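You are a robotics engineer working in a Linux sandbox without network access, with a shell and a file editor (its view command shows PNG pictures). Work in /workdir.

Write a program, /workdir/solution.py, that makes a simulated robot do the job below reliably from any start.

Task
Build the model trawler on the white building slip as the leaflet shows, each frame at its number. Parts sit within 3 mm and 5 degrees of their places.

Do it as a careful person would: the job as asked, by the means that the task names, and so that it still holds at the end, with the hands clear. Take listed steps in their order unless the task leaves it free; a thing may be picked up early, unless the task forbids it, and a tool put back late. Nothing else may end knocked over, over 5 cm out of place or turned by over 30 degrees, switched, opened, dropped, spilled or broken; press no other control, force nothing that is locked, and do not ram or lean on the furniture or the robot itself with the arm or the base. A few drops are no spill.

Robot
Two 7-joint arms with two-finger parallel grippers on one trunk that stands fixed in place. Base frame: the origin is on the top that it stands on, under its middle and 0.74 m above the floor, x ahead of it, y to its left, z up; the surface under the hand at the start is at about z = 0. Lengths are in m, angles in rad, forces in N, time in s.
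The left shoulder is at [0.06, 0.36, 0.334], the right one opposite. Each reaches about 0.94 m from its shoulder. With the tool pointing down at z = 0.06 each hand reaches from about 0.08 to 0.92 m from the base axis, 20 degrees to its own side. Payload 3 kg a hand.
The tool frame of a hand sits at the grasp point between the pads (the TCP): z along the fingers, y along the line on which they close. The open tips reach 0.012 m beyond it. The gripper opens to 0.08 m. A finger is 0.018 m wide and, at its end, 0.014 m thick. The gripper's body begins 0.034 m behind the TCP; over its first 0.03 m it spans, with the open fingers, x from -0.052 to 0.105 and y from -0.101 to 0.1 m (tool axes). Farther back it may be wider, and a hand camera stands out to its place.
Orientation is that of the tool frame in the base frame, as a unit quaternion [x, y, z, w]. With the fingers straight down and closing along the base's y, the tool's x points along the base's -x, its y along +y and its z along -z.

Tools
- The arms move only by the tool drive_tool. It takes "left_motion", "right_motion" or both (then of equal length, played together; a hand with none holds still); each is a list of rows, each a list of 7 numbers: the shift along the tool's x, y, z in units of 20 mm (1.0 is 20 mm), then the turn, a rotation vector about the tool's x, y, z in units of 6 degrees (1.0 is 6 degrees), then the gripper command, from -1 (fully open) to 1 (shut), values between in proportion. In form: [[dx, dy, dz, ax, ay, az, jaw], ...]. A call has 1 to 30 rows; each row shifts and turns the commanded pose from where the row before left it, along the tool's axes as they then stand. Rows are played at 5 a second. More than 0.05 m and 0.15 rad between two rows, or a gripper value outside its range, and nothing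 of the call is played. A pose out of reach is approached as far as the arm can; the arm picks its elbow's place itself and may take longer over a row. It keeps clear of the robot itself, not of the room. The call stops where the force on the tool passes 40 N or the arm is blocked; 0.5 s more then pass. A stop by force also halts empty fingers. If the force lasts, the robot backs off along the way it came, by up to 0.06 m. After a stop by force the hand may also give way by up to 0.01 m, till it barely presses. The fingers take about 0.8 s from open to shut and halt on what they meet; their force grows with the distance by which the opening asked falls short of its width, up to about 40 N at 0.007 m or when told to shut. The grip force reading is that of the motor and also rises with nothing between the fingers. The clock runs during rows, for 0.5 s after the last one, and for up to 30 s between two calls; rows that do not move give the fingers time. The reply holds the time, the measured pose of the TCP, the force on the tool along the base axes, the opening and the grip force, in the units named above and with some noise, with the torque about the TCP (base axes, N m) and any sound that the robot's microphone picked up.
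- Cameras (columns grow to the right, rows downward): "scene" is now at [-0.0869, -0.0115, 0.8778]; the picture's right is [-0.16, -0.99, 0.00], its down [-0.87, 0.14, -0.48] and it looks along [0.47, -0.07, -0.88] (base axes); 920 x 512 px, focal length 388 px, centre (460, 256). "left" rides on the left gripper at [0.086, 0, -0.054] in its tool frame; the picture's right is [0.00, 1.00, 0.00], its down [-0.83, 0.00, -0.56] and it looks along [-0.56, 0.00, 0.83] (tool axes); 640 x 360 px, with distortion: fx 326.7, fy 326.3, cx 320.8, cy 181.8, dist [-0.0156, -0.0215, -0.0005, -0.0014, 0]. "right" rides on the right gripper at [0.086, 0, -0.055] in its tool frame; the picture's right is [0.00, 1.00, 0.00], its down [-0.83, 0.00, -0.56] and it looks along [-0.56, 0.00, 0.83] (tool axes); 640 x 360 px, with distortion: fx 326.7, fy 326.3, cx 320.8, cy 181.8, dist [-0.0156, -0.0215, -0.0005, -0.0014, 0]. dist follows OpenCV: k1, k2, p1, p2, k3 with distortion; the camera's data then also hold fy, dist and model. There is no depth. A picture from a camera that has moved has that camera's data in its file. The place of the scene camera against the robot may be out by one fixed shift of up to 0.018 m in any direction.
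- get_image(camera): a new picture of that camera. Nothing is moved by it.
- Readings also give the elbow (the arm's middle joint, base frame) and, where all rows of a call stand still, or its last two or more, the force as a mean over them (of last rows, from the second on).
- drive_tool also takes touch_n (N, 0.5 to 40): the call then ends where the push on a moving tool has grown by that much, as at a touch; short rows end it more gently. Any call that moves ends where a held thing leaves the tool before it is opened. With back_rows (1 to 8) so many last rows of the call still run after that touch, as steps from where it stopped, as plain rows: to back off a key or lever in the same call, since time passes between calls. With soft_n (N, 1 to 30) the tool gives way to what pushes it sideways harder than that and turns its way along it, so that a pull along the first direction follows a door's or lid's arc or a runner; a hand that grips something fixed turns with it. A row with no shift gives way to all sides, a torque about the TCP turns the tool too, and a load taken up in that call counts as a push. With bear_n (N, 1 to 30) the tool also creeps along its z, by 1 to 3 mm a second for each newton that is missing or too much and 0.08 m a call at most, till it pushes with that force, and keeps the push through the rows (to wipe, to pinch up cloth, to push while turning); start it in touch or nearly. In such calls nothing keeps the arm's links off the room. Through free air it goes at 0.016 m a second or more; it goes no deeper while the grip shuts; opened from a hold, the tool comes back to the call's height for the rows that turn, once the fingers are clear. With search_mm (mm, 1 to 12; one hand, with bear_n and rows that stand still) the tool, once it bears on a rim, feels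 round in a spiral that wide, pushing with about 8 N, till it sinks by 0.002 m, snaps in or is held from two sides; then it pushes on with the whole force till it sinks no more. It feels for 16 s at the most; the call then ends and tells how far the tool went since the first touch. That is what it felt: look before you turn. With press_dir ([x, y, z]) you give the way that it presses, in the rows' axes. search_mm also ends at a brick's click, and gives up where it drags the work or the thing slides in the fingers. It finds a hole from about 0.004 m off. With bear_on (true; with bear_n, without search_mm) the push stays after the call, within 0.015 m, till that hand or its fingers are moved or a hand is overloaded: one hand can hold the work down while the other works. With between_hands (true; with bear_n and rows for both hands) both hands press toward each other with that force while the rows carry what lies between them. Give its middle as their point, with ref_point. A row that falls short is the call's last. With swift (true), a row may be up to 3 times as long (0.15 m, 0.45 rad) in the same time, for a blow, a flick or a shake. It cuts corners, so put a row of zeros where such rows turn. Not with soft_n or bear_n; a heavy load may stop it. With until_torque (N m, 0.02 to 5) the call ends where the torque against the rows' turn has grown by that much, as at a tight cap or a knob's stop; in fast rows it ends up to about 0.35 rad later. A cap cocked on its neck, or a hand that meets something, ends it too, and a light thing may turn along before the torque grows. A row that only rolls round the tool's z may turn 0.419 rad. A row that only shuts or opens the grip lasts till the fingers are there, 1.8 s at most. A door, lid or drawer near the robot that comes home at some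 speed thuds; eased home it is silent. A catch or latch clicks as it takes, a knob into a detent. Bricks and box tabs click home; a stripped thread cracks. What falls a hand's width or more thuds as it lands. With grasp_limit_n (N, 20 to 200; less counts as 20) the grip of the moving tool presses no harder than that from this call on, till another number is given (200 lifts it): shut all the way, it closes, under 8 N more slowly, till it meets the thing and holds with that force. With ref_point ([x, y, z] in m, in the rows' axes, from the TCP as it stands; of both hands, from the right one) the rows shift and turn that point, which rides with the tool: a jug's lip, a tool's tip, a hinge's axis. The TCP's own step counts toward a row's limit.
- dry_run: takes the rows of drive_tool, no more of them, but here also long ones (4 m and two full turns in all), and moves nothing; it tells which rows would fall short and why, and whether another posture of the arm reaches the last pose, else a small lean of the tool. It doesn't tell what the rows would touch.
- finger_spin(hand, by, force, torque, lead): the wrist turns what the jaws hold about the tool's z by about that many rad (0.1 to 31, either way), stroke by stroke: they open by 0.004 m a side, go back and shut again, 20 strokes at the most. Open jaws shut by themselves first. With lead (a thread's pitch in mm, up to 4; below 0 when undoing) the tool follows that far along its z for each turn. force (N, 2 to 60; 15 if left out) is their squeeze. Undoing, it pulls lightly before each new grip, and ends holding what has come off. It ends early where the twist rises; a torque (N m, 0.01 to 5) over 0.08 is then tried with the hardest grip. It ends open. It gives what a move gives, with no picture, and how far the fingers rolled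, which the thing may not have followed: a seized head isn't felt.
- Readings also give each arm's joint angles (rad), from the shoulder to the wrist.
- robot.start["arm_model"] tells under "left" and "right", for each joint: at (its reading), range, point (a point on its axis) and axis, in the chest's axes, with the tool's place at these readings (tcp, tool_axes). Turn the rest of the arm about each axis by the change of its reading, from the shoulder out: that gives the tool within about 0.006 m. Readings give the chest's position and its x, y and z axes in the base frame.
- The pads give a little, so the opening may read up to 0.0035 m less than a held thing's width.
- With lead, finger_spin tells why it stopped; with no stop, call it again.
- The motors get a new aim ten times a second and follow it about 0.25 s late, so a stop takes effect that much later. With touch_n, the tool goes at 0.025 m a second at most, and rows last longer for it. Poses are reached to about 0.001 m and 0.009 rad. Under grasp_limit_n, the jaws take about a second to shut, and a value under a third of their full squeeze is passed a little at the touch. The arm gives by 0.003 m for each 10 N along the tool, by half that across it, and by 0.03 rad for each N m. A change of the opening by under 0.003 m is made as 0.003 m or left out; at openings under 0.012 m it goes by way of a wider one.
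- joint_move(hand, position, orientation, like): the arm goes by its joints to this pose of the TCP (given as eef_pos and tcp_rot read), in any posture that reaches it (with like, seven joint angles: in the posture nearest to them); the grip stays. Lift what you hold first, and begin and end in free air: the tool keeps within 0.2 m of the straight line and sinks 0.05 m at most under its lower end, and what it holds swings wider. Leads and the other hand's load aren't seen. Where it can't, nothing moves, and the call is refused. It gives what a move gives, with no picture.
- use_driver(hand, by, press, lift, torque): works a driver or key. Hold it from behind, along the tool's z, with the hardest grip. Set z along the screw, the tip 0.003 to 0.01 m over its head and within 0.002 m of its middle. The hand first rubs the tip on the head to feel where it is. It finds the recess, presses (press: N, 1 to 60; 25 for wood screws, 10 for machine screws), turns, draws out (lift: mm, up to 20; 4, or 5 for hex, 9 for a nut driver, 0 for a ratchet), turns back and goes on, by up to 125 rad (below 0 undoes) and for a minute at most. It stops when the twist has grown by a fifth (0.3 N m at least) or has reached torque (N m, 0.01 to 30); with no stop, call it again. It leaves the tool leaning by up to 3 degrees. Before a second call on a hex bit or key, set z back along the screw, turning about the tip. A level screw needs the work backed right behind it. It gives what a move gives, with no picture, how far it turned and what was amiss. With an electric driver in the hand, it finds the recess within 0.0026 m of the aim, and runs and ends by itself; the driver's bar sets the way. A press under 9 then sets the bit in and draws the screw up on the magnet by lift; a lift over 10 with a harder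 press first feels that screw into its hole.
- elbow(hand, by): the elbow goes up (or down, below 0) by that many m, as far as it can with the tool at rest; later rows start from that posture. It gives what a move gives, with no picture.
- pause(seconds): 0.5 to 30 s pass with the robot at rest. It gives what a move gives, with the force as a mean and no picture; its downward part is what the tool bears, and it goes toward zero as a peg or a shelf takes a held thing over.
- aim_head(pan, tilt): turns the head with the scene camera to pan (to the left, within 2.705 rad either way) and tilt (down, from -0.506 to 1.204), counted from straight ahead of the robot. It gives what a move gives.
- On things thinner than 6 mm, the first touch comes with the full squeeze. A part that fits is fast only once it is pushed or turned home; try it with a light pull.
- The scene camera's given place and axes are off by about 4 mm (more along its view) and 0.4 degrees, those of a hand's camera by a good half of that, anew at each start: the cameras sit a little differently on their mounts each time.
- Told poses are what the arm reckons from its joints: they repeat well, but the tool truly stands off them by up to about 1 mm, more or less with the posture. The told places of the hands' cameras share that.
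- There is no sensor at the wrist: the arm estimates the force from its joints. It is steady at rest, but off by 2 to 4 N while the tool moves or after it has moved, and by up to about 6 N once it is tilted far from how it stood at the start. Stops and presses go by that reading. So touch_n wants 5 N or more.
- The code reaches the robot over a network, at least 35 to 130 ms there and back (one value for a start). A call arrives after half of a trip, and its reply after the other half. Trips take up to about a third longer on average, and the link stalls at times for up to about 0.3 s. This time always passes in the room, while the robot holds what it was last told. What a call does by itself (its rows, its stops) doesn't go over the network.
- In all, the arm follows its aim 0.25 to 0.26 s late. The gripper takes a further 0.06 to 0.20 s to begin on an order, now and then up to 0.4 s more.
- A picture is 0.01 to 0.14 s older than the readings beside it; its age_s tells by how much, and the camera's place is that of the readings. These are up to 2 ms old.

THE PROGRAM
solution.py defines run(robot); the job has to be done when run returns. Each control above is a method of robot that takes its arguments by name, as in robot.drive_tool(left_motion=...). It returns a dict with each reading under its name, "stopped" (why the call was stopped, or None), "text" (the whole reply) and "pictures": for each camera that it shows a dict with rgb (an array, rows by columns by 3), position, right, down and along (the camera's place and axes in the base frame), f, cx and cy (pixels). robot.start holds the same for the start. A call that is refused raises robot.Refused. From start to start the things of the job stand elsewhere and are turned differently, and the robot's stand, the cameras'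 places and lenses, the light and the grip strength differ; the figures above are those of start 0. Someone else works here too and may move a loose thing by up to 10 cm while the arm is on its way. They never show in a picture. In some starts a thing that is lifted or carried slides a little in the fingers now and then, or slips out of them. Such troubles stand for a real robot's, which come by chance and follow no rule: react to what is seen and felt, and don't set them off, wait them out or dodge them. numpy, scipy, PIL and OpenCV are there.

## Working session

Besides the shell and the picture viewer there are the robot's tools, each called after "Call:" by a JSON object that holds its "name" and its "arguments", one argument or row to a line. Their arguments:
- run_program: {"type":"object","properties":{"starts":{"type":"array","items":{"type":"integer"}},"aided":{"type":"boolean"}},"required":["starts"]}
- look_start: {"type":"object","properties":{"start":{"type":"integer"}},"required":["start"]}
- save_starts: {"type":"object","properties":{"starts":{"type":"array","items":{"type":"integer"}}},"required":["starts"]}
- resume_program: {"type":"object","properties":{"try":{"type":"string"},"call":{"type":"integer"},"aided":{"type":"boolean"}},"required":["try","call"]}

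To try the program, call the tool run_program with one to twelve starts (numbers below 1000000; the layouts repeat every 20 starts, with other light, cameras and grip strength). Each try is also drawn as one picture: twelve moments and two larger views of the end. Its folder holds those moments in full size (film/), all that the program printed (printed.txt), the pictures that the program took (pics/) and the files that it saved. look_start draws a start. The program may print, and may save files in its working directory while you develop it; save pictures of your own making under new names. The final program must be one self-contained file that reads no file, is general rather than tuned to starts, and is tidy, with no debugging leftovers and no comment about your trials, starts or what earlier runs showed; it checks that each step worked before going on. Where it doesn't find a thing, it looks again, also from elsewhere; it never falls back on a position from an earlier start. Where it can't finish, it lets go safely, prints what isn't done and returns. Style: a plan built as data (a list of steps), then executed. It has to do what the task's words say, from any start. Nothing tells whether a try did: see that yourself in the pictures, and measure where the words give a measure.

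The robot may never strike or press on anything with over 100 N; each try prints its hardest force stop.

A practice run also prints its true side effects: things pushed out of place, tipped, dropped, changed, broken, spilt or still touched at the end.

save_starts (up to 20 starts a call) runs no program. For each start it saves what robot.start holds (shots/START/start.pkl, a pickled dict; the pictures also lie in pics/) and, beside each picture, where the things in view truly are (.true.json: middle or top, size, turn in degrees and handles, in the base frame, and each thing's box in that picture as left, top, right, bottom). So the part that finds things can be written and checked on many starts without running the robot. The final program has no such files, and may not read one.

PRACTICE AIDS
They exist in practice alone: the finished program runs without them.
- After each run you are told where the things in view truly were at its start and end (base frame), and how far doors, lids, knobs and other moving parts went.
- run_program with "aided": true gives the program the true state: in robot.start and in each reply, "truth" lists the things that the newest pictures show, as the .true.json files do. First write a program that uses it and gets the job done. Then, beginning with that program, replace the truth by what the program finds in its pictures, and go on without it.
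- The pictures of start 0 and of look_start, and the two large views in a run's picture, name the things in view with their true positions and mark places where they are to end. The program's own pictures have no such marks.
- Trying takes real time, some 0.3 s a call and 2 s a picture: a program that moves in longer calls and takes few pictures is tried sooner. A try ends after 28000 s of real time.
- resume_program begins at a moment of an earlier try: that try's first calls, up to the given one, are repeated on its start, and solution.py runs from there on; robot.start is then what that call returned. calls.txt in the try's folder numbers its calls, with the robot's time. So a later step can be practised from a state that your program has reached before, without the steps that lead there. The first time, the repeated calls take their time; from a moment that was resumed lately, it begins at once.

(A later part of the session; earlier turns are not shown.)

```bash
cd /workdir/dev && cat src/80_work.py src/90_plan.py
```

```text
# ------------------------------------------------------- picking and placing

# Sideways offsets at which a part is offered to its seat, in rings around the aim.
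OFFERS = [(0, 0)] + circle(0, 0, 0.7, 6) + circle(0, 0, 1.4, 10) + circle(0, 0, 2.1, 16)
FULL_LEAN = 4.4     # the slot in the slip lets the keel lean this far
MOST_LEAN = 0.75    # keeps the topmost parts within 2 mm of their places


def close_on(hand, part, grasp):
    """Shuts the fingers on the part, which squares itself to them."""
    opening = hand.asked
    hand.squeeze(grasp.width)
    for _ in range(2):
        if hand.opening > grasp.width + 0.7:    # it is wedged aslant
            hand.grip(min(hand.opening + 5, opening))
            hand.squeeze(grasp.width)
    if not max(grasp.width - 4.5, 2) < hand.opening < grasp.width + 2:
        hand.release(opening)
        raise Trouble(f"the fingers did not close on the {part.name} as planned")
    miss = inv(hand.pose) @ part.pose @ grasp.tool
    squared = nudge(np.r_[miss[:3, 3], rotvec(miss[:3, :3])] * (1, 0, 1, 0, 1, 0))
    hand.hold(part, squared @ inv(grasp.tool), grasp.width)


def reach_for(site, hand, part, approach, opening, grounded):
    """Brings the fingers to a pose in the part's axes, after making sure from right above that it is still there."""
    points = np.vstack([gripper_points(opening), finger_points(hand.opening)])
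    try:
        site.travel(hand, hovering(site, lead_in(part.pose @ approach), points, 15))
    finally:
        part.sure = False
    hand.grip(opening)
    seen = fit_one(part.shape, part.pose, [hand.snap()], site.things(part), (2, 2, 0.3, 0.3, 0.3, 2))
    if not seen.sound or part.off(seen.pose) > 5:
        raise Trouble(f"the {part.name} is not where it was")
    part.pose, part.tried = seen.pose, (*part.tried, approach)
    tool = part.pose @ approach
    if not hand.glide((lead_in(tool), 5), (tool, 4), touch=7) and gap(hand.pose, tool)[0] > 2:
        raise Trouble(f"the fingers met something on their way to the {part.name}")
    if grounded:
        hand.glide((shifted(tool, -5 * EZ), 0.6), touch=5)
        hand.glide((shifted(hand.aim, 0.5 * EZ), 1))


def push(site, part):
    """Pushes a part that cannot be picked up where it lies, and finds it again."""
    hand, tool, shift = plan_push(site, part)
    reach_for(site, hand, part, inv(part.pose) @ tool, 0, True)
    start = hand.aim
    hand.glide((shifted(start, shift + 3 * unit(shift) + 0.5 * EZ), 3), touch=7)
    moved = (hand.pose - start)[:3, 3] * (1, 1, 0)
    hand.glide((shifted(hand.aim, 2 * EZ - 2 * unit(shift)), 3))
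    part.pose = shifted(part.pose, moved - 3 * unit(shift))
    site.locate(part)


def pick_up(site, part, pushes=3):
    """Lifts the part, after pushing it free if need be."""
    plan = plan_pick(site, part)
    if plan:
        hand, grasp, opening = plan
        reach_for(site, hand, part, grasp.approach, opening, grasp.grounded)
        close_on(hand, part, grasp)
        hand.glide((hovering(site, hand.aim, hand.points), 8))
    elif pushes:
        push(site, part)
        pick_up(site, part, pushes - 1)
    else:
        raise Blocked(f"the {part.name} does not come free")


def pads(hand):
    """Axes between the pads: x level, y the closing axis, z downward."""
    closing = hand.pose[:3, 1]
    level = unit(np.cross(closing, 0.01 * hand.pose[:3, 2] - EZ))
    return pose(hand.pose[:3, 3], np.c_[level, closing, np.cross(level, closing)])


def after_slides(hand, slides):
    """Poses of the held part after slides between the pads: sideways, downward and by an angle."""
    aside, sunk, turn = np.array(list(slides), float).T[..., None]
    return pads(hand) @ poses(aside * EX + sunk * EZ, from_rotvec(turn * EY)) @ inv(pads(hand)) @ hand.load.pose


def around_load(site, hand):
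    return site.things(hand.load) + [Thing(BODY, hand.pose), *fingers_at(hand.pose, hand.opening)]


def fit_load(site, hand, views, starts, spread=(0.7, 1, 0.7, 0.2, 0.7, 0.2)):
    """The best fit of the held part from any of the given poses."""
    fits = [fit([Thing(hand.load.shape, T)], views, around_load(site, hand), pads(hand), spread) for T in starts]
    best, start = max(zip(fits, starts), key=lambda pair: pair[0].merit)
    return replace(best, pose=best.pose @ inv(pads(hand)) @ start)


def sits_as_gripped(site, hand, view):
    """Whether the hand's own view shows the part where it should be in the fingers."""
    kept = fit_load(site, hand, [view], [hand.load.pose])
    starts = after_slides(hand, itertools.product([0], (0, 6), either_way(0, 9, 20)))
    slid = fit_load(site, hand, [view], starts, (0.7, 1, 3, 0.2, 4, 0.2))
    if not kept.sound or slid.merit > kept.merit + 0.06 and hand.load.off(slid.pose) > 3:
        return False
    hand.hold(hand.load, shifted(hand.held, kept.change[1] * EY), hand.width)
    return True


def measure_load(site, hand, views):
    """Finds from both cameras' views how the part sits in the fingers; tells whether they show it."""
    part = hand.load
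    guesses = after_slides(hand, RNG.normal((0, 4, 0), (9, 7, 45), (6000, 3)))
    scores = sum(Evidence(view, part.shape, around_load(site, hand)).blur(2).score(guesses) for view in views)
    starts = [*after_slides(hand, [(0, 0, 0), (0, 7, 0)]), *distinct(part.shape, guesses, scores, 5, 8)[0]]
    kept = fit_load(site, hand, views, [part.pose])
    slid = fit_load(site, hand, views, starts, (3, 0.7, 3, 1, 4, 1))
    if slid.merit > max(kept.merit + 0.04, 0.33) and part.off(slid.pose) > 2:
        hand.hold(part, inv(hand.pose) @ slid.pose, hand.width)
    return max(kept.merit, slid.merit) > 0.33


def inspect_load(site, hand):
    """Lets the other hand look at the held part from the side; tells whether it saw the hull, too."""
    part = hand.load
    closing = math.degrees(math.atan2(hand.pose[1, 1], hand.pose[0, 1]))
    site.in_doubt = True
    for angles in (either_way(0, 30, 150, 180), either_way(55, 125)):
        target = (apply(part.pose, part.shape.middle) + hand.pose[:3, 3]) / 2 - 10 * EZ
        views = [site.look(target, 280, [closing + angle for angle in angles], -25, [hand.other]), hand.snap()]
        site.follow_board(views)
        hull_seen = site.measure_hull(views, part.onto)
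        site.align(views[0])
        if measure_load(site, hand, views):
            return hull_seen
        site.travel(hand, shifted(hand.aim, 35 * EZ))
    raise Trouble(f"the {part.name} cannot be made out in the fingers")


def insert(site, hand, patience):
    """Lowers the held part into its seat by feel; tells whether it got there.

    A part for the decks is looked at if it took several offers, as these may have turned it in the fingers.
    """
    part, axes = hand.load, site.hull[:3, :3]
    home = site.hull @ part.seat @ inv(hand.held)

    def above(height, x=0.0, y=0.0):
        return shifted(home, axes @ (x, y, height))

    def offset():
        return (hand.pose - home)[:3, 3] @ axes

    def is_in():
        return offset()[2] < min(0.4 * part.entry, 8)

    hand.glide((above(part.entry + 10), 8), (above(part.entry + 5), 3), touch=6)
    for k, (x, y) in enumerate(OFFERS[:3 if part.sturdy else patience]):
        if k:
            hand.glide((shifted(hand.aim, 2 * axes[:, 2]), 3), (above(offset()[2] + 2, x, y), 3))
        hand.glide((above(-1.5, x, y), 3), touch=6)
        if part.sturdy and not is_in():
            hand.feel_around(1.5 + k, -axes[:, 2])
        elif offset()[2] < -1.2:
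            hand.glide((above(-7, x, y), 1), touch=5)
        if is_in():
            along, _, height = offset()
            hand.hold(part, inv(above(height - np.clip(height, -1, 1), along)) @ site.hull @ part.seat, hand.width)
            return k < 2 or not part.onto or sits_as_gripped(site, hand, hand.snap())
    return False


def let_go(site, hand, opening):
    """Stands the hull upright by the held part, opens the fingers and draws them away."""
    part = hand.load
    site.move_hull(site.upright)
    hand.glide((shifted(site.hull @ part.seat @ inv(hand.held), 0.3 * EZ), 1.5))
    hand.release(opening)
    part.pose, part.placed = site.hull @ part.seat, True
    hand.glide((shifted(hand.aim, 12 * EZ), 4), (hovering(site, hand.aim, hand.points, 35), 10))


def present(site):
    """Brings the held part above its seat, in the other hand if need be; returns the opening for letting go there."""
    for _ in range(3):
        hand = site.holder
        opening = plan_put(site, hand)
        if opening:
            site.travel(hand, hovering(site, site.hull @ hand.load.seat @ inv(hand.held), hand.points))
            return opening
        hand_over(site, hand)
    raise Trouble(f"neither hand gets a good hold of the {site.holder.load.name}")


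def seat(site, part):
    """Carries the held part to the hull, seats it and lets go; returns a view of it."""
    for attempt, patience in enumerate((7, 17, 33)):
        opening, view = present(site), site.holder.snap()
        if attempt or not (sits_as_gripped(site, site.holder, view) and site.measure_hull([view], part.onto)):
            seen = inspect_load(site, site.holder)
            opening = present(site)
            if not (site.measure_hull([site.holder.snap()], part.onto) or seen):
                raise Trouble("the slip is not where it was")
        hand = site.holder
        if insert(site, hand, patience):
            let_go(site, hand, opening)
            return hand.snap()
        hand.glide((shifted(hand.aim, (part.entry + 3) * site.hull[:3, 2]), 5))
    raise Trouble(f"the {part.name} does not go into its seat")


def hand_over(site, giver):
    """Passes the held part to the other hand, which takes it so that it can be seated."""
    part, taker = giver.load, giver.other
    hold = Grasp(inv(giver.held), giver.width, 0)
    plans = plan_handovers(site, part, [hold], np.array([[0 if hand is giver else np.inf] for hand in site.hands]))
    if not plans:
        raise Trouble(f"the {part.name} has to be laid down and taken anew")
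    _, _, grasp, place = plans[0]
    site.travel(giver, place @ hold.tool)
    taker.grip(WIDE_OPEN)
    site.travel(taker, part.pose @ grasp.tool @ STAND_OFF)
    waiting = taker.aim
    try:
        if not measure_load(site, giver, [giver.snap(), taker.snap()]):
            raise Trouble(f"the {part.name} does not sit in the fingers as it should")
        tool = part.pose @ grasp.tool
        taker.grip(grasp.width + RELAY_SPARE)
        if not taker.glide((tool @ pose((0, 0, -45)), 5), (tool, 4), touch=9):
            raise Trouble(f"the fingers met something on their way to the {part.name}")
        close_on(taker, part, grasp)
    except Trouble:
        taker.glide((waiting, 8))
        raise
    giver.release(hold.width + 12)
    giver.glide((giver.aim @ STAND_OFF, 8))


def set_down(site):
    """Lays what a hand holds on a free spot of the board."""
    hand = site.holder
    if not hand:
        return
    part, tool = hand.load, plan_rest(site, hand)
    site.travel(hand, hovering(site, tool, hand.points))
    hand.glide((shifted(tool, 20 * EZ), 5), (shifted(tool, -6 * EZ), 2), touch=6)
    part.sure = False
    hand.release(hand.width + 16)
    hand.rise_clear(site.airspace())


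def is_seated(site, part, views):
    site.measure_hull(views, part.onto)
    tilt, reaches = (3, (24, 8, 3)) if part.onto else (2, (12, 5, 3))
    seen = fit_one(part.shape, part.pose, views, site.things(part), (1.5, 1.5, 1.5, tilt, tilt, 2), reaches)
    return seen.sound and part.is_at(seen.pose)


def confirm(site, part):
    """Makes sure from two sides that the part sits in its place."""
    if not is_seated(site, part, site.look_around(apply(part.pose, part.shape.middle), 180, ignoring=site.built)):
        part.placed = part.sure = False
        raise Trouble(f"the {part.name} does not sit in its place")


def right_hull(site):
    """Rocks the hull by its wheelhouse to the other side and back.

    That levers the keel's foot against the wall of its slot, which then keeps the hull from sinking back.
    """
    handle = site.wheelhouse
    grasps = [grasp for grasp in handle.grasps if abs(grasp.tool[1, 1]) > 0.99]
    costs, openings = access(site, handle, handle.pose, grasps, PUT_SPARES[1:3])
    for h, i in cheapest(costs + [grasp.cost for grasp in grasps]):
        hand, grasp = site.hands[h], grasps[i]
        site.travel(hand, hovering(site, handle.pose @ grasp.tool, hand.points, 40))
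        hand.grip(openings[i])
        if hand.glide((handle.pose @ grasp.tool, 4), touch=7):
            hand.squeeze(grasp.width)
            for lean in np.sign(site.lean) * np.array([-FULL_LEAN, 0.3]):
                hand.glide((site.upright @ pose(R=rot(EX, lean)) @ handle.seat @ grasp.tool, 1))
            site.move_hull(site.upright)
            hand.release(openings[i])
        hand.glide((hovering(site, hand.aim, hand.points, 40), 8))


def view_upright(site):
    """Views of the boat from three sides, once the keel stands upright in its slot."""
    for attempt in range(4):
        if attempt:
            right_hull(site)
        views = site.look_around(apply(site.hull, (0, 0, SHEER)), 240, 3, ignoring=site.built)
        site.measure_hull(views)
        if abs(site.lean) < MOST_LEAN:
            return views
    raise Trouble("the hull keeps leaning")


def install(site, part):
    set_down(site)
    if site.in_doubt:
        site.check_board()
    if site.wheelhouse.placed and abs(site.lean) > MOST_LEAN:
        view_upright(site)
    if not part.sure:
        site.locate(part)
        part.placed = part.is_at(site.hull @ part.seat)
    if not part.placed:
        pick_up(site, part)
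        if not is_seated(site, part, [seat(site, part)]) or "stringer" in part.name:
            confirm(site, part)


def inspect_boat(site):
    """Checks that the hull stands upright and that the parts on its decks are in place, and mends what is not."""
    on_deck = [part for part in site.parts if part.onto]
    for part in on_deck:
        if not part.placed:
            install(site, part)
    views = view_upright(site)
    for part in on_deck:
        if not is_seated(site, part, views):
            confirm(site, part)


# ---------------------------------------------------------------- the plan

@dataclass
class Step:
    stage: int  # steps of one stage may be done in any order
    title: str
    action: object
    arguments: tuple = ()
    tries: int = 3


def find_missing(site):
    for part in site.parts:
        if not part.sure:
            site.locate(part)


def clear_hands(site):
    set_down(site)
    for hand in sorted(site.hands, key=lambda h: h.at_home):
        site.park(hand)


def make_plan(site):
    plan = [Step(0, "survey the table", Site.survey), Step(1, "find all parts", find_missing)]
    for stage, parts in enumerate(site.kit, 2):
        plan += [Step(stage, f"seat the {part.name}", install, (part,), 12) for part in parts]
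    return plan + [Step(plan[-1].stage + 1, "inspect the boat", inspect_boat, tries=6)]


def carry_out(site, plan):
    """Works through the steps till one runs out of tries; returns those that are not done."""
    plan = list(plan)
    while plan and plan[0].tries:
        step = plan.pop(0)
        step.tries -= 1
        try:
            step.action(site, *step.arguments)
        except Trouble as trouble:
            print(f"{step.title}: {trouble}")
            site.in_doubt = True
            peers = sum(other.stage == step.stage for other in plan)
            plan.insert(peers if isinstance(trouble, Blocked) else 0, step)
    return plan


def run(robot):
    site = Site(robot)
    undone = carry_out(site, make_plan(site))
    undone += carry_out(site, [Step(0, "take the hands away", clear_hands)])
    print("Not done: " + "; ".join(step.title for step in undone) if undone else "The trawler is built.")
```

```bash
cd /workdir/dev && cat src/60_parts.py src/70_site.py
```

```text
# ------------------------------------------------------------------- parts

@dataclass
class Grasp:
    tool: np.ndarray    # pose of the tool in the part's axes
    width: float
    cost: float
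    grounded: bool = False      # the fingertips have to reach right down to what the part lies on
    askew: np.ndarray = None    # the tool's pose before the fingers shut, if the part then has to turn into line

    @property
    def approach(self):
        return self.tool if self.askew is None else self.askew


def pinches(sites, closing, width, tilts, approach=-EZ):
    """Grasps at the sites (place, cost), both ways round and leaning about the closing axis.

    Those cost less that lean little and have the camera over the part.
    """
    grasps = []
    for (place, cost), way, tilt in itertools.product(sites, (1, -1), tilts):
        y, z = way * closing, rot(closing, tilt) @ approach
        x = np.cross(y, z)
        blind = x[:2] @ place[:2] > 9
        grasps.append(Grasp(pose(place, np.c_[x, y, z]), width, cost + abs(tilt) / 25 + 0.5 * blind))
    return grasps


def all_round(sites, width, tilts):
    """Grasps on something round that stands upright."""
    return [grasp for axis, _ in diameters(width) for grasp in pinches(sites, axis, width, tilts)]


def by_the_tips(sites, closing, width, depth, tilts, down=-EZ):
    """Grasps whose fingertips end `depth` beyond the sites."""
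    grasps = []
    for (place, cost), tilt in itertools.product(sites, tilts):
        reach = TIP * math.cos(math.radians(tilt)) + 9 * abs(math.sin(math.radians(tilt)))
        grasps += pinches([(place + (depth - reach) * down, cost)], closing, width, [tilt], down)
    return grasps


def lines(points, *crossings):
    """Lines through a part along which the fingers can shut: a point, a direction and the part's width there."""
    return [(np.array(point, float), axis, width)
            for point in points for axis, width in crossings if width < WIDE_OPEN - 6]


def diameters(width):
    return [(rot(EZ, yaw) @ EY, width) for yaw in range(0, 180, 30)]


# How far the fingertips reach beyond a line, and the cost of that.
DEPTHS = ((0.5, 0.6), (8, 0))
# By what share of its slope a line is taken more level than it lies, and by what angle it is taken from aside.
SKEWS = ((0.5, 0), (0.75, 0), (1, 0), (0, 18), (0, -18), (0.8, 18), (0.8, -18))


def holds(part, skews=((0, 0),), depths=DEPTHS, tilts=(0, 12, 25, 40, 55)):
    """Grasps from above along the lines of a part, however it lies."""
    grasps, up = [], part.pose[2, :3]
    for (point, axis, width), (share, yaw), (depth, cost) in itertools.product(part.lines, skews, depths):
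        slope = math.degrees(math.asin(np.clip(axis @ up, -1, 1)))
        roll, level = -share * slope, unit(np.cross(axis, up))
        if abs(slope + roll) > 50 or abs(roll) > 36 or share and abs(roll) < 4:
            continue
        down = np.cross(axis, level)
        cost += np.linalg.norm(point - part.shape.balance) / 40 + abs(slope + roll) / 30 + math.hypot(roll, yaw) / 10
        reach = depth + width / 2 * math.sin(math.radians(abs(roll)))
        skew = turned(np.eye(4), rot(down, yaw) @ rot(level, roll), point)
        grasps += [replace(grasp, grounded=depth < 1, askew=skew @ grasp.tool)
                   for grasp in by_the_tips([(point, cost)], axis, width, reach, either_way(*tilts), down)]
    return grasps


def either_way(*angles):
    return sorted({sign * angle for angle in angles for sign in (1, -1)}, key=abs)


@dataclass(eq=False)
class Part(Thing):
    name: str = ""
    seat: np.ndarray = None     # its pose in the boat's axes
    entry: float = 0.0          # how far it slides down into its seat
    grasps: list = None         # those with which it can be seated
    lines: list = None          # where else it can be held, for when it has fallen over
    rests: list = None          # the ways it can lie; the first is upright
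    twins: tuple = (0,)         # turns about its own z that leave it the same
    reversible: bool = False    # it is the same upside down
    mix_ups: tuple = ()         # moves that leave it nearly the same
    stand: Shape = None         # what holds it upright in the kit
    perch: float = 0.0          # how high that stand holds it over the board
    onto: Thing = None          # the deck that carries it
    sturdy: bool = False        # it stays put in the fingers while they feel for the seat
    leads: tuple = ()           # poses at which it may have been glimpsed
    tried: tuple = ()           # tool poses, in its own axes, with which it has been reached for
    sure: bool = False          # its pose is known and nothing has happened to it since
    placed: bool = False

    def off(self, T):
        """How far it lies from a pose, whichever way round."""
        return min(apart(self.shape, self.pose @ pose(R=rot(EZ, angle)), T) for angle in self.twins)

    def is_at(self, T):
        shift = math.dist(apply(self.pose, self.shape.middle), apply(T, self.shape.middle))
        return shift < 2.5 and self.off(T) < 2.5 + self.shape.radius / 40


UPRIGHT = [np.eye(3)] * 2
ON_SIDE, ON_FACE = ([rot(axis, 90), rot(axis, -90)] for axis in (EX, EY))
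LEANS, STEEP_LEANS = either_way(0, 8, 16, 26), either_way(0, 10, 20, 32, 45, 58)


def make_keel():
    sites = [((x, 0, -12), abs(x - 8) / 35) for x in (8, -25, 45, -55, 75)]
    return Part(keel_shape(), name="keel", seat=pose((0, 0, SHEER)), entry=10, rests=UPRIGHT + ON_SIDE,
                grasps=pinches(sites, EY, 4, either_way(0, 10, 25, 40)),
                lines=lines([(x, 0, -30) for x in (-112, -90, -50, -28, 10, 50, 70, 110, 128)], (EZ, 60))
                + lines([(x, 0, z) for x in (-128, -50, 10, 70, 130) for z in (-6, -54)], (EY, 4)),
                mix_ups=(pose((20, 0, 0), rot(EZ, 180)),), stand=KEEL_STAND, sturdy=True)


def make_frame(k):
    half, height, power = FRAMES[k]
    sites = [((0, y, z), abs(y) / 20 + abs(z + 5) / 10)
             for y in either_way(14, 17, 20, 30) for z in (-2, -5) if abs(y) < half - 1]
    parallel = [(0, y, -height / 2) for y in either_way(0, 4, 10, 20, 30) if abs(y / half) ** power < 0.025 * power]
    rim = [(0, y, z) for y, z in mirrored([(6, -5), (half - 5, -5), (half - 8, -height / 2), (8, 7 - height)], 0)]
    return Part(frame_shape(k), name=f"frame {k + 1}", seat=pose((STATIONS[k], 0, SHEER)), entry=height,
                grasps=pinches(sites, EX, 4, either_way(0, 12, 24, 36, 48)),
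                lines=lines(parallel, (EZ, height)) + lines(rim, (EX, 4)) + lines([(0, 0, -9)], (EY, 2 * half)),
                rests=UPRIGHT + 2 * ON_FACE + [rot(EY, 180)] + [rot(EY, tilt) @ rot(EX, turn)
                                                                for tilt in (50, -50) for turn in range(0, 360, 90)],
                twins=(0, 180), stand=FRAME_STAND, perch=50 - height, sturdy=True)


def make_stringer(side, y):
    sites = [((x, 0, 0), abs(x) / 12) for x in either_way(0, 4, 36)]
    return Part(stringer_shape(), name=f"{side} stringer", seat=pose((-10, y, SHEER - 5)), entry=10,
                grasps=by_the_tips(sites, EY, 5, 4.5, either_way(0, 10, 18)),
                lines=lines([(x, 0, 0) for x in either_way(0, 25, 45, 75, 102)], (EY, 5), (EZ, 10)),
                rests=UPRIGHT + ON_SIDE, twins=(0, 180), reversible=True, stand=STRINGER_STAND, perch=5)


DECK_RESTS = 2 * UPRIGHT + [rot(EX, angle) for angle in (45, -45, 85, -85, 140, -140, 180)]


def make_aft_deck():
    funnel = all_round([((FUNNEL, 0, 39), 0.5), ((FUNNEL, 0, 45), 1.2)], 16, LEANS)
    rim = [(x, y, 2) for x, y in mirrored([(-86, 10), (-50, 32), (0, 42), (53, 46), (54, 15)], 1)]
    return Part(aft_deck_shape(), name="aft deck", seat=pose((PLUG, 0, SHEER)), entry=7, rests=DECK_RESTS,
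                grasps=pinches([((-4, 0, 19), 0)], EY, 40, LEANS) + funnel,
                lines=lines(rim, (EZ, 4)) + lines([(-4, 0, 14)], (EY, 40)) + lines([(-74, 0, 2)], (EY, 67))
                + lines([(FUNNEL, 0, 34)], *diameters(16)))


def make_fore_deck():
    rim = [(x, y, 2) for x, y in mirrored([(-48, 15), (-48, 47), (0, 40), (50, 25), (95, 4)], 1)]
    return Part(fore_deck_shape(), name="fore deck", seat=pose((HATCH, 0, SHEER)), entry=7, rests=DECK_RESTS,
                grasps=pinches([((6, 0, 19), 0), ((6, 0, 22), 0.3)], EY, 36, LEANS)
                + pinches([((0, 0, 21), 0.3)], EX, 38, LEANS),
                lines=lines(rim, (EZ, 4)) + lines([(0, 0, 15)], (EY, 36)) + lines([(55, 0, 2)], (EY, 66))
                + lines([(0, y, 15) for y in either_way(0, 10)], (EX, 38))
                + lines([(SOCKET - HATCH, 0, 16)], *diameters(16)))


def make_wheelhouse(deck):
    sites = [((0, 0, 14), 0), ((0, 0, 18), 0.6), ((0, 0, 21.2), 2)]
    sites += [((x, y, 14), 0.8) for x, y in ((8, 0), (-8, 0), (0, 8), (0, -8))]
    return Part(wheelhouse_shape(), name="wheelhouse", seat=pose((BRIDGE, 0, SHEER + 35)), entry=7,
                grasps=pinches([s for s in sites if not s[0][1]], EY, 40, STEEP_LEANS)
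                + pinches([s for s in sites if not s[0][0]], EX, 42, STEEP_LEANS),
                lines=lines([(x, 0, -7) for x in either_way(0, 9)], (EY, 36))
                + lines([(0, y, -7) for y in either_way(0, 9)], (EX, 36)) + lines([(0, 0, 14)], (EY, 40), (EX, 42))
                + lines([(-14, 0, -1), (0, 14, -1), (0, -14, -1)], (EZ, 33)),
                rests=2 * UPRIGHT + [rot(a, t) for a in (EX, EY) for t in (86, -86)] + [rot(EY, 171)],
                mix_ups=tuple(pose(R=rot(EZ, angle)) for angle in (90, 180, 270)), onto=deck)


def make_mast(deck):
    return Part(mast_shape(), name="mast", seat=pose((SOCKET, 0, SHEER + 65)), entry=16, rests=UPRIGHT + ON_SIDE,
                grasps=all_round([((0, 0, -1), 0), ((0, 0, 8), 1.2)], 9, STEEP_LEANS),
                lines=lines([(0, 0, -36), (0, 0, -26)], *diameters(10))
                + lines([(0, 0, -56), (0, 0, 8)], *diameters(9)),
                twins=tuple(range(0, 360, 30)), stand=MAST_STAND, onto=deck)


def make_kit():
    """The parts by the steps of the leaflet; within a step their order is free."""
    aft_deck, fore_deck = make_aft_deck(), make_fore_deck()
    return [[make_keel()], [make_frame(k) for k in range(len(FRAMES))],
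            [make_stringer("port", 21), make_stringer("starboard", -21)], [aft_deck, fore_deck],
            [make_wheelhouse(aft_deck)], [make_mast(fore_deck)]]


# ---------------------------------------------------- knowing where things are

TABLE, BOARD_TOP, SLIP_TOP = 0.0, 10.0, 26.0
LOW_FLIGHT, HIGH_FLIGHT = 55.0, 105.0   # hands travel above the first, or above the second while a part is astray


class Site:
    """The hands, and all that has been seen of the work."""

    def __init__(self, robot):
        self.hands = Rig(robot).hands
        self.board, self.leaflet, self.slip = Thing(board_shape()), Thing(leaflet_shape()), Thing(slip_shape())
        self.kit = make_kit()
        self.parts, self.stands = sum(self.kit, []), []
        self.wheelhouse = next(part for part in self.parts if part.name == "wheelhouse")
        self.hull = None        # the boat's axes; they lean with the keel in its slot
        self.in_doubt = False   # something went wrong that may have shifted the board

    def things(self, *without):
        known = [self.board, self.leaflet, self.slip] + self.stands + self.parts
        return [thing for thing in known if thing.pose is not None and thing not in without]

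    @property
    def built(self):
        return [part for part in self.parts if part.placed]

    @property
    def lean(self):
        return rotvec((inv(self.slip.pose) @ self.hull)[:3, :3])[0]

    @property
    def upright(self):
        return self.hull @ pose(R=rot(EX, -self.lean))

    @property
    def holder(self):
        return next((hand for hand in self.hands if hand.load), None)

    def move_hull(self, hull):
        self.hull = hull
        for part in self.built:
            part.pose = hull @ part.seat

    def note(self, part, T):
        """Keeps where a part was seen, and with its first sighting the stand that it came in."""
        if part.reversible and T[2, 2] < 0:
            T = T @ pose(R=rot(EX, 180))
        if part.stand and part.pose is None and T[2, 2] > 0.95:
            self.stands.append(Thing(part.stand, T))
        part.pose, part.sure = T, True

    def relief(self, *without, extra=(), floor=TABLE):
        """What the hands have to keep clear of. The free room is taken to end a hand's length beyond the board."""
        bounds = np.array([[-400.0, -520], [720, 520]])
        if self.board.pose is not None:
            corners = apply(self.board.pose, self.board.shape.outline)
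            bounds[1] = corners[:, 0].max() + 190, max(corners[:, 1].max() + 220, bounds[1, 1])
            bounds[0, 1] = min(corners[:, 1].min() - 220, bounds[0, 1])
        return Relief(self.things(*without, *(hand.load for hand in self.hands)) + list(extra), bounds, floor)

    def airspace(self, *without):
        return self.relief(*without, floor=LOW_FLIGHT if all(part.sure for part in self.parts) else HIGH_FLIGHT)

    def park(self, hand):
        if not hand.at_home:
            hand.travel(hand.home, self.airspace())

    def travel(self, hand, goal):
        """Moves one hand; the other makes way, unless it holds a part."""
        if not hand.other.load:
            self.park(hand.other)
        hand.travel(goal, self.airspace())

    def look(self, target, distance, yaws=None, pitch=5, hands=None, ignoring=()):
        """A view of the target from a free place, as near to one of the yaws and to the pitch as can be."""
        relief, sight = self.airspace(), self.relief(*ignoring)
        angles = np.array(list(itertools.product(range(-180, 180, 15), {pitch, 0, 12, 24, 36}, (1, 1.25, 1.6))))
        R = np.array([tool_down(yaw, tilt) for yaw, tilt, _ in angles])
        eyes = target - distance * angles[:, 2:] * (R @ LENS_AXIS)
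        goals = poses(eyes - R @ LENS_PLACE, R)
        rays = target + np.linspace(0.12, 1, 40)[:, None] * (eyes - target)[:, None]
        wish = np.abs(angles[:, 1] - pitch) / 20 + 4 * (angles[:, 2] - 1) + 2.5 * (sight.room(rays, 8) < 0)
        if self.holder:
            wish += 5 * (room_by_gripper(apply(inv(self.holder.pose), rays), WIDE_OPEN) < 5)
        if yaws is not None:
            wish += np.abs(wrap(angles[:, :1] - yaws)).min(1) / 15
        hands, costs = hands or self.hands, []
        for hand in hands:
            postures, strain = hand.arm.solve(goals)
            strain[hand.clearance(postures, relief).min(0) < HEADROOM] = np.inf
            costs.append(wish + strain + np.abs(postures - hand.posture).max(1) / 4 + 1.5 * hand.at_home)
        for h, i in cheapest(np.array(costs), 6):
            with suppress(Blocked):
                self.travel(hands[h], goals[i])
                if not hands[h].load and hands[h].asked < WIDE_OPEN:
                    hands[h].grip(WIDE_OPEN)
                return hands[h].snap()
        raise Trouble(f"no camera gets a view of {np.round(target)}")

    def look_around(self, target, distance, count=2, ignoring=()):
        """Views of the target from several sides."""
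        views, yaws = [], None
        for _ in range(count):
            views.append(self.look(target, distance, yaws, ignoring=ignoring))
            used = [math.degrees(math.atan2(-v.hand_pose[0, 1], v.hand_pose[1, 1])) for v in views]
            yaws = [yaw for yaw in range(0, 360, 15) if np.abs(wrap(yaw - np.array(used))).min() > 70] or None
        return views

    def spot(self, thing, views, floor, rest=np.eye(3), allowed=anywhere):
        """Keeps the thing's pose if the views show it clearly; tells whether they do."""
        found = identify(thing.shape, views, self.things(thing), [rest], [floor], allowed)
        if not found or not found[0].sound:
            return False
        thing.pose = found[0].pose
        return True

    def spot_leaflet(self, views):
        def off_board(guesses):
            return (np.abs((inv(self.board.pose) @ guesses)[:, :2, 3]) > (360, 160)).any(1)

        return self.spot(self.leaflet, views, TABLE, rot(EY, 28), off_board)

    def find_slip(self):
        """Finds the slip and the leaflet, and takes the board to lie around the slip; returns the views."""
        views = []
        for y in (0, 200, -200, 400, -400):
            views.append(self.look(np.array([400, y, TABLE]), 380, [0], 14))
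            if self.spot(self.slip, views, BOARD_TOP):
                self.board.pose = shifted(self.slip.pose, (BOARD_TOP - SLIP_TOP) * EZ)
                if self.spot_leaflet(views):
                    return views
        raise Trouble("the building slip or the leaflet is nowhere to be seen")

    def calibrate(self, hand):
        """Shows the slip to the hand's camera from four sides; returns the views and the slip's pose."""
        target = self.slip.pose[:3, 3] - 15 * EX
        views = [self.look(target, distance, [-hand.side * yaw], pitch, [hand])
                 for yaw, pitch, distance in ((0, 10, 210), (90, 34, 250), (90, 0, 215), (180, 20, 220))]
        slip, support = calibrate(hand.camera, views, self.slip, [])
        if support < 0.6:
            raise Trouble(f"the {hand.name} camera's views of the slip do not agree")
        return views, slip

    def candidates(self, part, views, near=np.zeros(3), within=np.inf, in_stand=False):
        """Fits of the part to the views, the best first; places in the air or inside other things are left out."""
        scene, ground = self.things(part), self.relief(part, *self.stands)
        rests, floors, perches, hints = part.rests, [TABLE, BOARD_TOP, BOARD_TOP], [BOARD_TOP + part.perch], part.leads
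        if in_stand:
            rests, floors = rests[:1], perches
        elif part.pose is not None:
            floors += [SLIP_TOP, SLIP_TOP + SHEER]
            perches += [SLIP_TOP + apply(part.seat, part.shape.outline)[:, 2].min()]
            hints = [part.pose, self.hull @ part.seat] + [s.pose for s in self.stands if s.shape is part.stand]

        def allowed(guesses):
            points = apply_each(guesses, part.shape.dabs[0][::6])
            free = ((points[..., 2] > ground.heights(points) - 4).mean(1) > 0.7) & (ground.room(points, 8) < 28)
            places = guesses[:, :2, 3]
            for hand in self.hands:
                from_foot = places - hand.arm.shoulder[:2]
                free &= (from_foot[:, 0] > 20) & (np.linalg.norm(from_foot, axis=1) > 115)
            return free & (ground.room_aside(points) > 0) & (np.linalg.norm(places - near[:2], axis=1) < within)

        def worth(f):
            return gain(Thing(part.shape, f.pose), views, scene)

        found = identify(part.shape, views, scene, rests, floors, allowed, hints, perches)
        found = [f for f in found[:3] if worth(f) > 0.2]
        if found and part.mix_ups:
            rivals = [fit_one(part.shape, found[0].pose @ mix_up, views, scene, (2, 2, 0.3, 0.2, 0.2, 1), (6, 3))
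                      for mix_up in part.mix_ups]
            found[0] = max(found[0], *rivals, key=worth)
        return found

    def survey(self):
        """Calibrates both cameras and notes where everything stands."""
        views, slips = self.find_slip(), []
        for hand in sorted(self.hands, key=lambda h: h.at_home):
            close_ups, slip = self.calibrate(hand)
            slips.append(slip)
            end = max(apply(self.board.pose, [(300, 0, 10), (-300, 0, 10)]), key=lambda p: p[1] * hand.side)
            views += [close_ups[1]] + [self.look(end, 330, [-hand.side * yaw], 12, [hand]) for yaw in (100, 0)]
        self.slip.pose = shifted(turned(slips[0], from_rotvec(rotvec((slips[1] @ inv(slips[0]))[:3, :3]) / 2),
                                        slips[0][:3, 3]), (slips[1] - slips[0])[:3, 3] / 2)
        self.move_hull(self.slip.pose)
        if not self.spot(self.board, views, TABLE):
            raise Trouble("the edges of the board cannot be made out")
        self.spot_leaflet(views)
        self.take_stock(views)

    def take_stock(self, views):
        """Notes the parts that the views show clearly; each one found helps to tell the others apart."""
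        for part in sorted(self.parts, key=lambda p: ("deck" not in p.name, -p.shape.radius)):
            found = self.candidates(part, views, in_stand=bool(part.stand))
            part.leads = [f.pose for f in found[:2] if f.merit > 0.25]
            if found and found[0].sound and found[0].points >= 100 and found[0].pose[2, 2] > 0.9:
                self.note(part, found[0].pose)

    def examine(self, part, place):
        """Looks for the part closely around a place; tells whether it is there."""
        distance = max(180, 1.6 * part.shape.radius)
        for _ in range(2):
            views = self.look_around(place, distance, ignoring=[part])
            found = self.candidates(part, views, place, 130 + part.shape.radius)
            if not found or found[0].merit < 0.2:
                return False
            middle = apply(found[0].pose, part.shape.middle)
            if found[0].sound and np.linalg.norm(middle - place) < 0.35 * distance:
                self.note(part, found[0].pose)
                return True
            place = middle
        return False

    def follow_up(self, part, leads):
        """Looks closely at each pose, or at the ground under it, till the part is found."""
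        ground = self.relief(part)
        places = [apply(lead, part.shape.middle) for lead in leads]
        return any(self.examine(part, np.r_[p[:2], min(p[2], ground.heights(p, 8) + 30)]) for p in places)

    def locate(self, part):
        """Finds the part where it was last seen, or else anywhere around the board."""
        if self.follow_up(part, part.leads if part.pose is None else [part.pose]):
            return
        last = (self.slip if part.pose is None else part).pose[:3, 3]
        spots = apply(self.board.pose, [(x, y, 0) for x in (-340, 0, 340) for y in (90, -90)])
        for spot in sorted(spots, key=lambda p: np.linalg.norm(p - last)):
            found = self.candidates(part, self.look_around(spot, 330), spot, 330)
            if self.follow_up(part, [f.pose for f in found[:2] if f.merit > 0.25]):
                return
        raise Trouble(f"the {part.name} is nowhere to be seen")

    def measure_hull(self, views, deck=None):
        """Updates where the hull stands and how it leans, last by one deck if given; tells whether it was seen."""
        slip = fit([self.slip], views, self.things(self.slip), self.slip.pose, (0.7, 0.7, 0.3, 0.05, 0.1, 0.15), (8, 3))
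        self.move_hull((slip.pose if slip.sound else self.slip.pose) @ pose(R=rot(EX, self.lean)))
        seen = slip.sound
        for things, spread, reaches in ((self.built, (0.15, 0.6, 0.3, 3.0, 0.1, 0.15), (20, 6, 3)),
                                        ([deck] if deck else [], (0.8, 0.6, 0.2, 0.1, 0.1, 0.3), (6, 3))):
            hull = things and fit(things, views, self.things(*things), self.hull, spread, reaches)
            if hull and hull.sound:
                self.move_hull(hull.pose)
                seen = True
        return seen

    def align(self, view):
        """Corrects a view from afar by the slip and the hull in it, since an arm stands a little off its told pose."""
        marks = [self.slip] + self.built
        seen = fit(marks, [view], self.things(*marks), view.pose, (0.3, 0.3, 0.3, 0.3, 0.3, 0.1), (10, 4, 3))
        if seen.sound:
            view.told = view.pose @ inv(seen.pose) @ view.told

    def shift_of(self, base, riders, views):
        """How a level base has shifted with what is fixed on it, if the views clearly show that it has."""
        things = [base] + riders
        scene = self.things(*things)

        def fit_from(start, share):
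            moved = [Thing(thing.shape, start @ inv(base.pose) @ thing.pose) for thing in things]
            return fit(moved, views, scene, start, np.multiply((6, 6, 0.1, 0, 0, 1.5), share), (20, 6, 3))

        kept, starts = fit_from(base.pose, 0.05), [base.pose]
        if not kept.sound:
            floor = apply(base.pose, base.shape.outline)[:, 2].min()
            found = [f.pose for f in identify(base.shape, views, scene, [np.eye(3)], [floor])]
            starts += [shifted(T, (base.pose - T)[2, 3] * EZ) for T in found if gap(T, base.pose)[1] < 80]
        seen = max((fit_from(start, 1) for start in starts), key=lambda f: f.support)
        clear = seen.support > max(kept.support + 0.08, 0.42) and apart(self.slip.shape, seen.pose, base.pose) > 4
        return seen.pose @ inv(base.pose) if clear else np.eye(4)

    def follow_board(self, views):
        """Keeps up with the board and the slip, which both lie loose."""
        shift = self.shift_of(self.slip, self.built, views)
        self.slip.pose = shift @ self.slip.pose
        self.move_hull(shift @ self.hull)
        shift = self.shift_of(self.board, self.stands, views)
        for thing in self.things(self.leaflet, self.slip, *self.built, *(hand.load for hand in self.hands)):
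            thing.pose = shift @ thing.pose

    def check_board(self):
        views = self.look_around(self.slip.pose[:3, 3], 260, ignoring=self.built)
        self.follow_board(views)
        self.measure_hull(views)
        self.in_doubt = False
```

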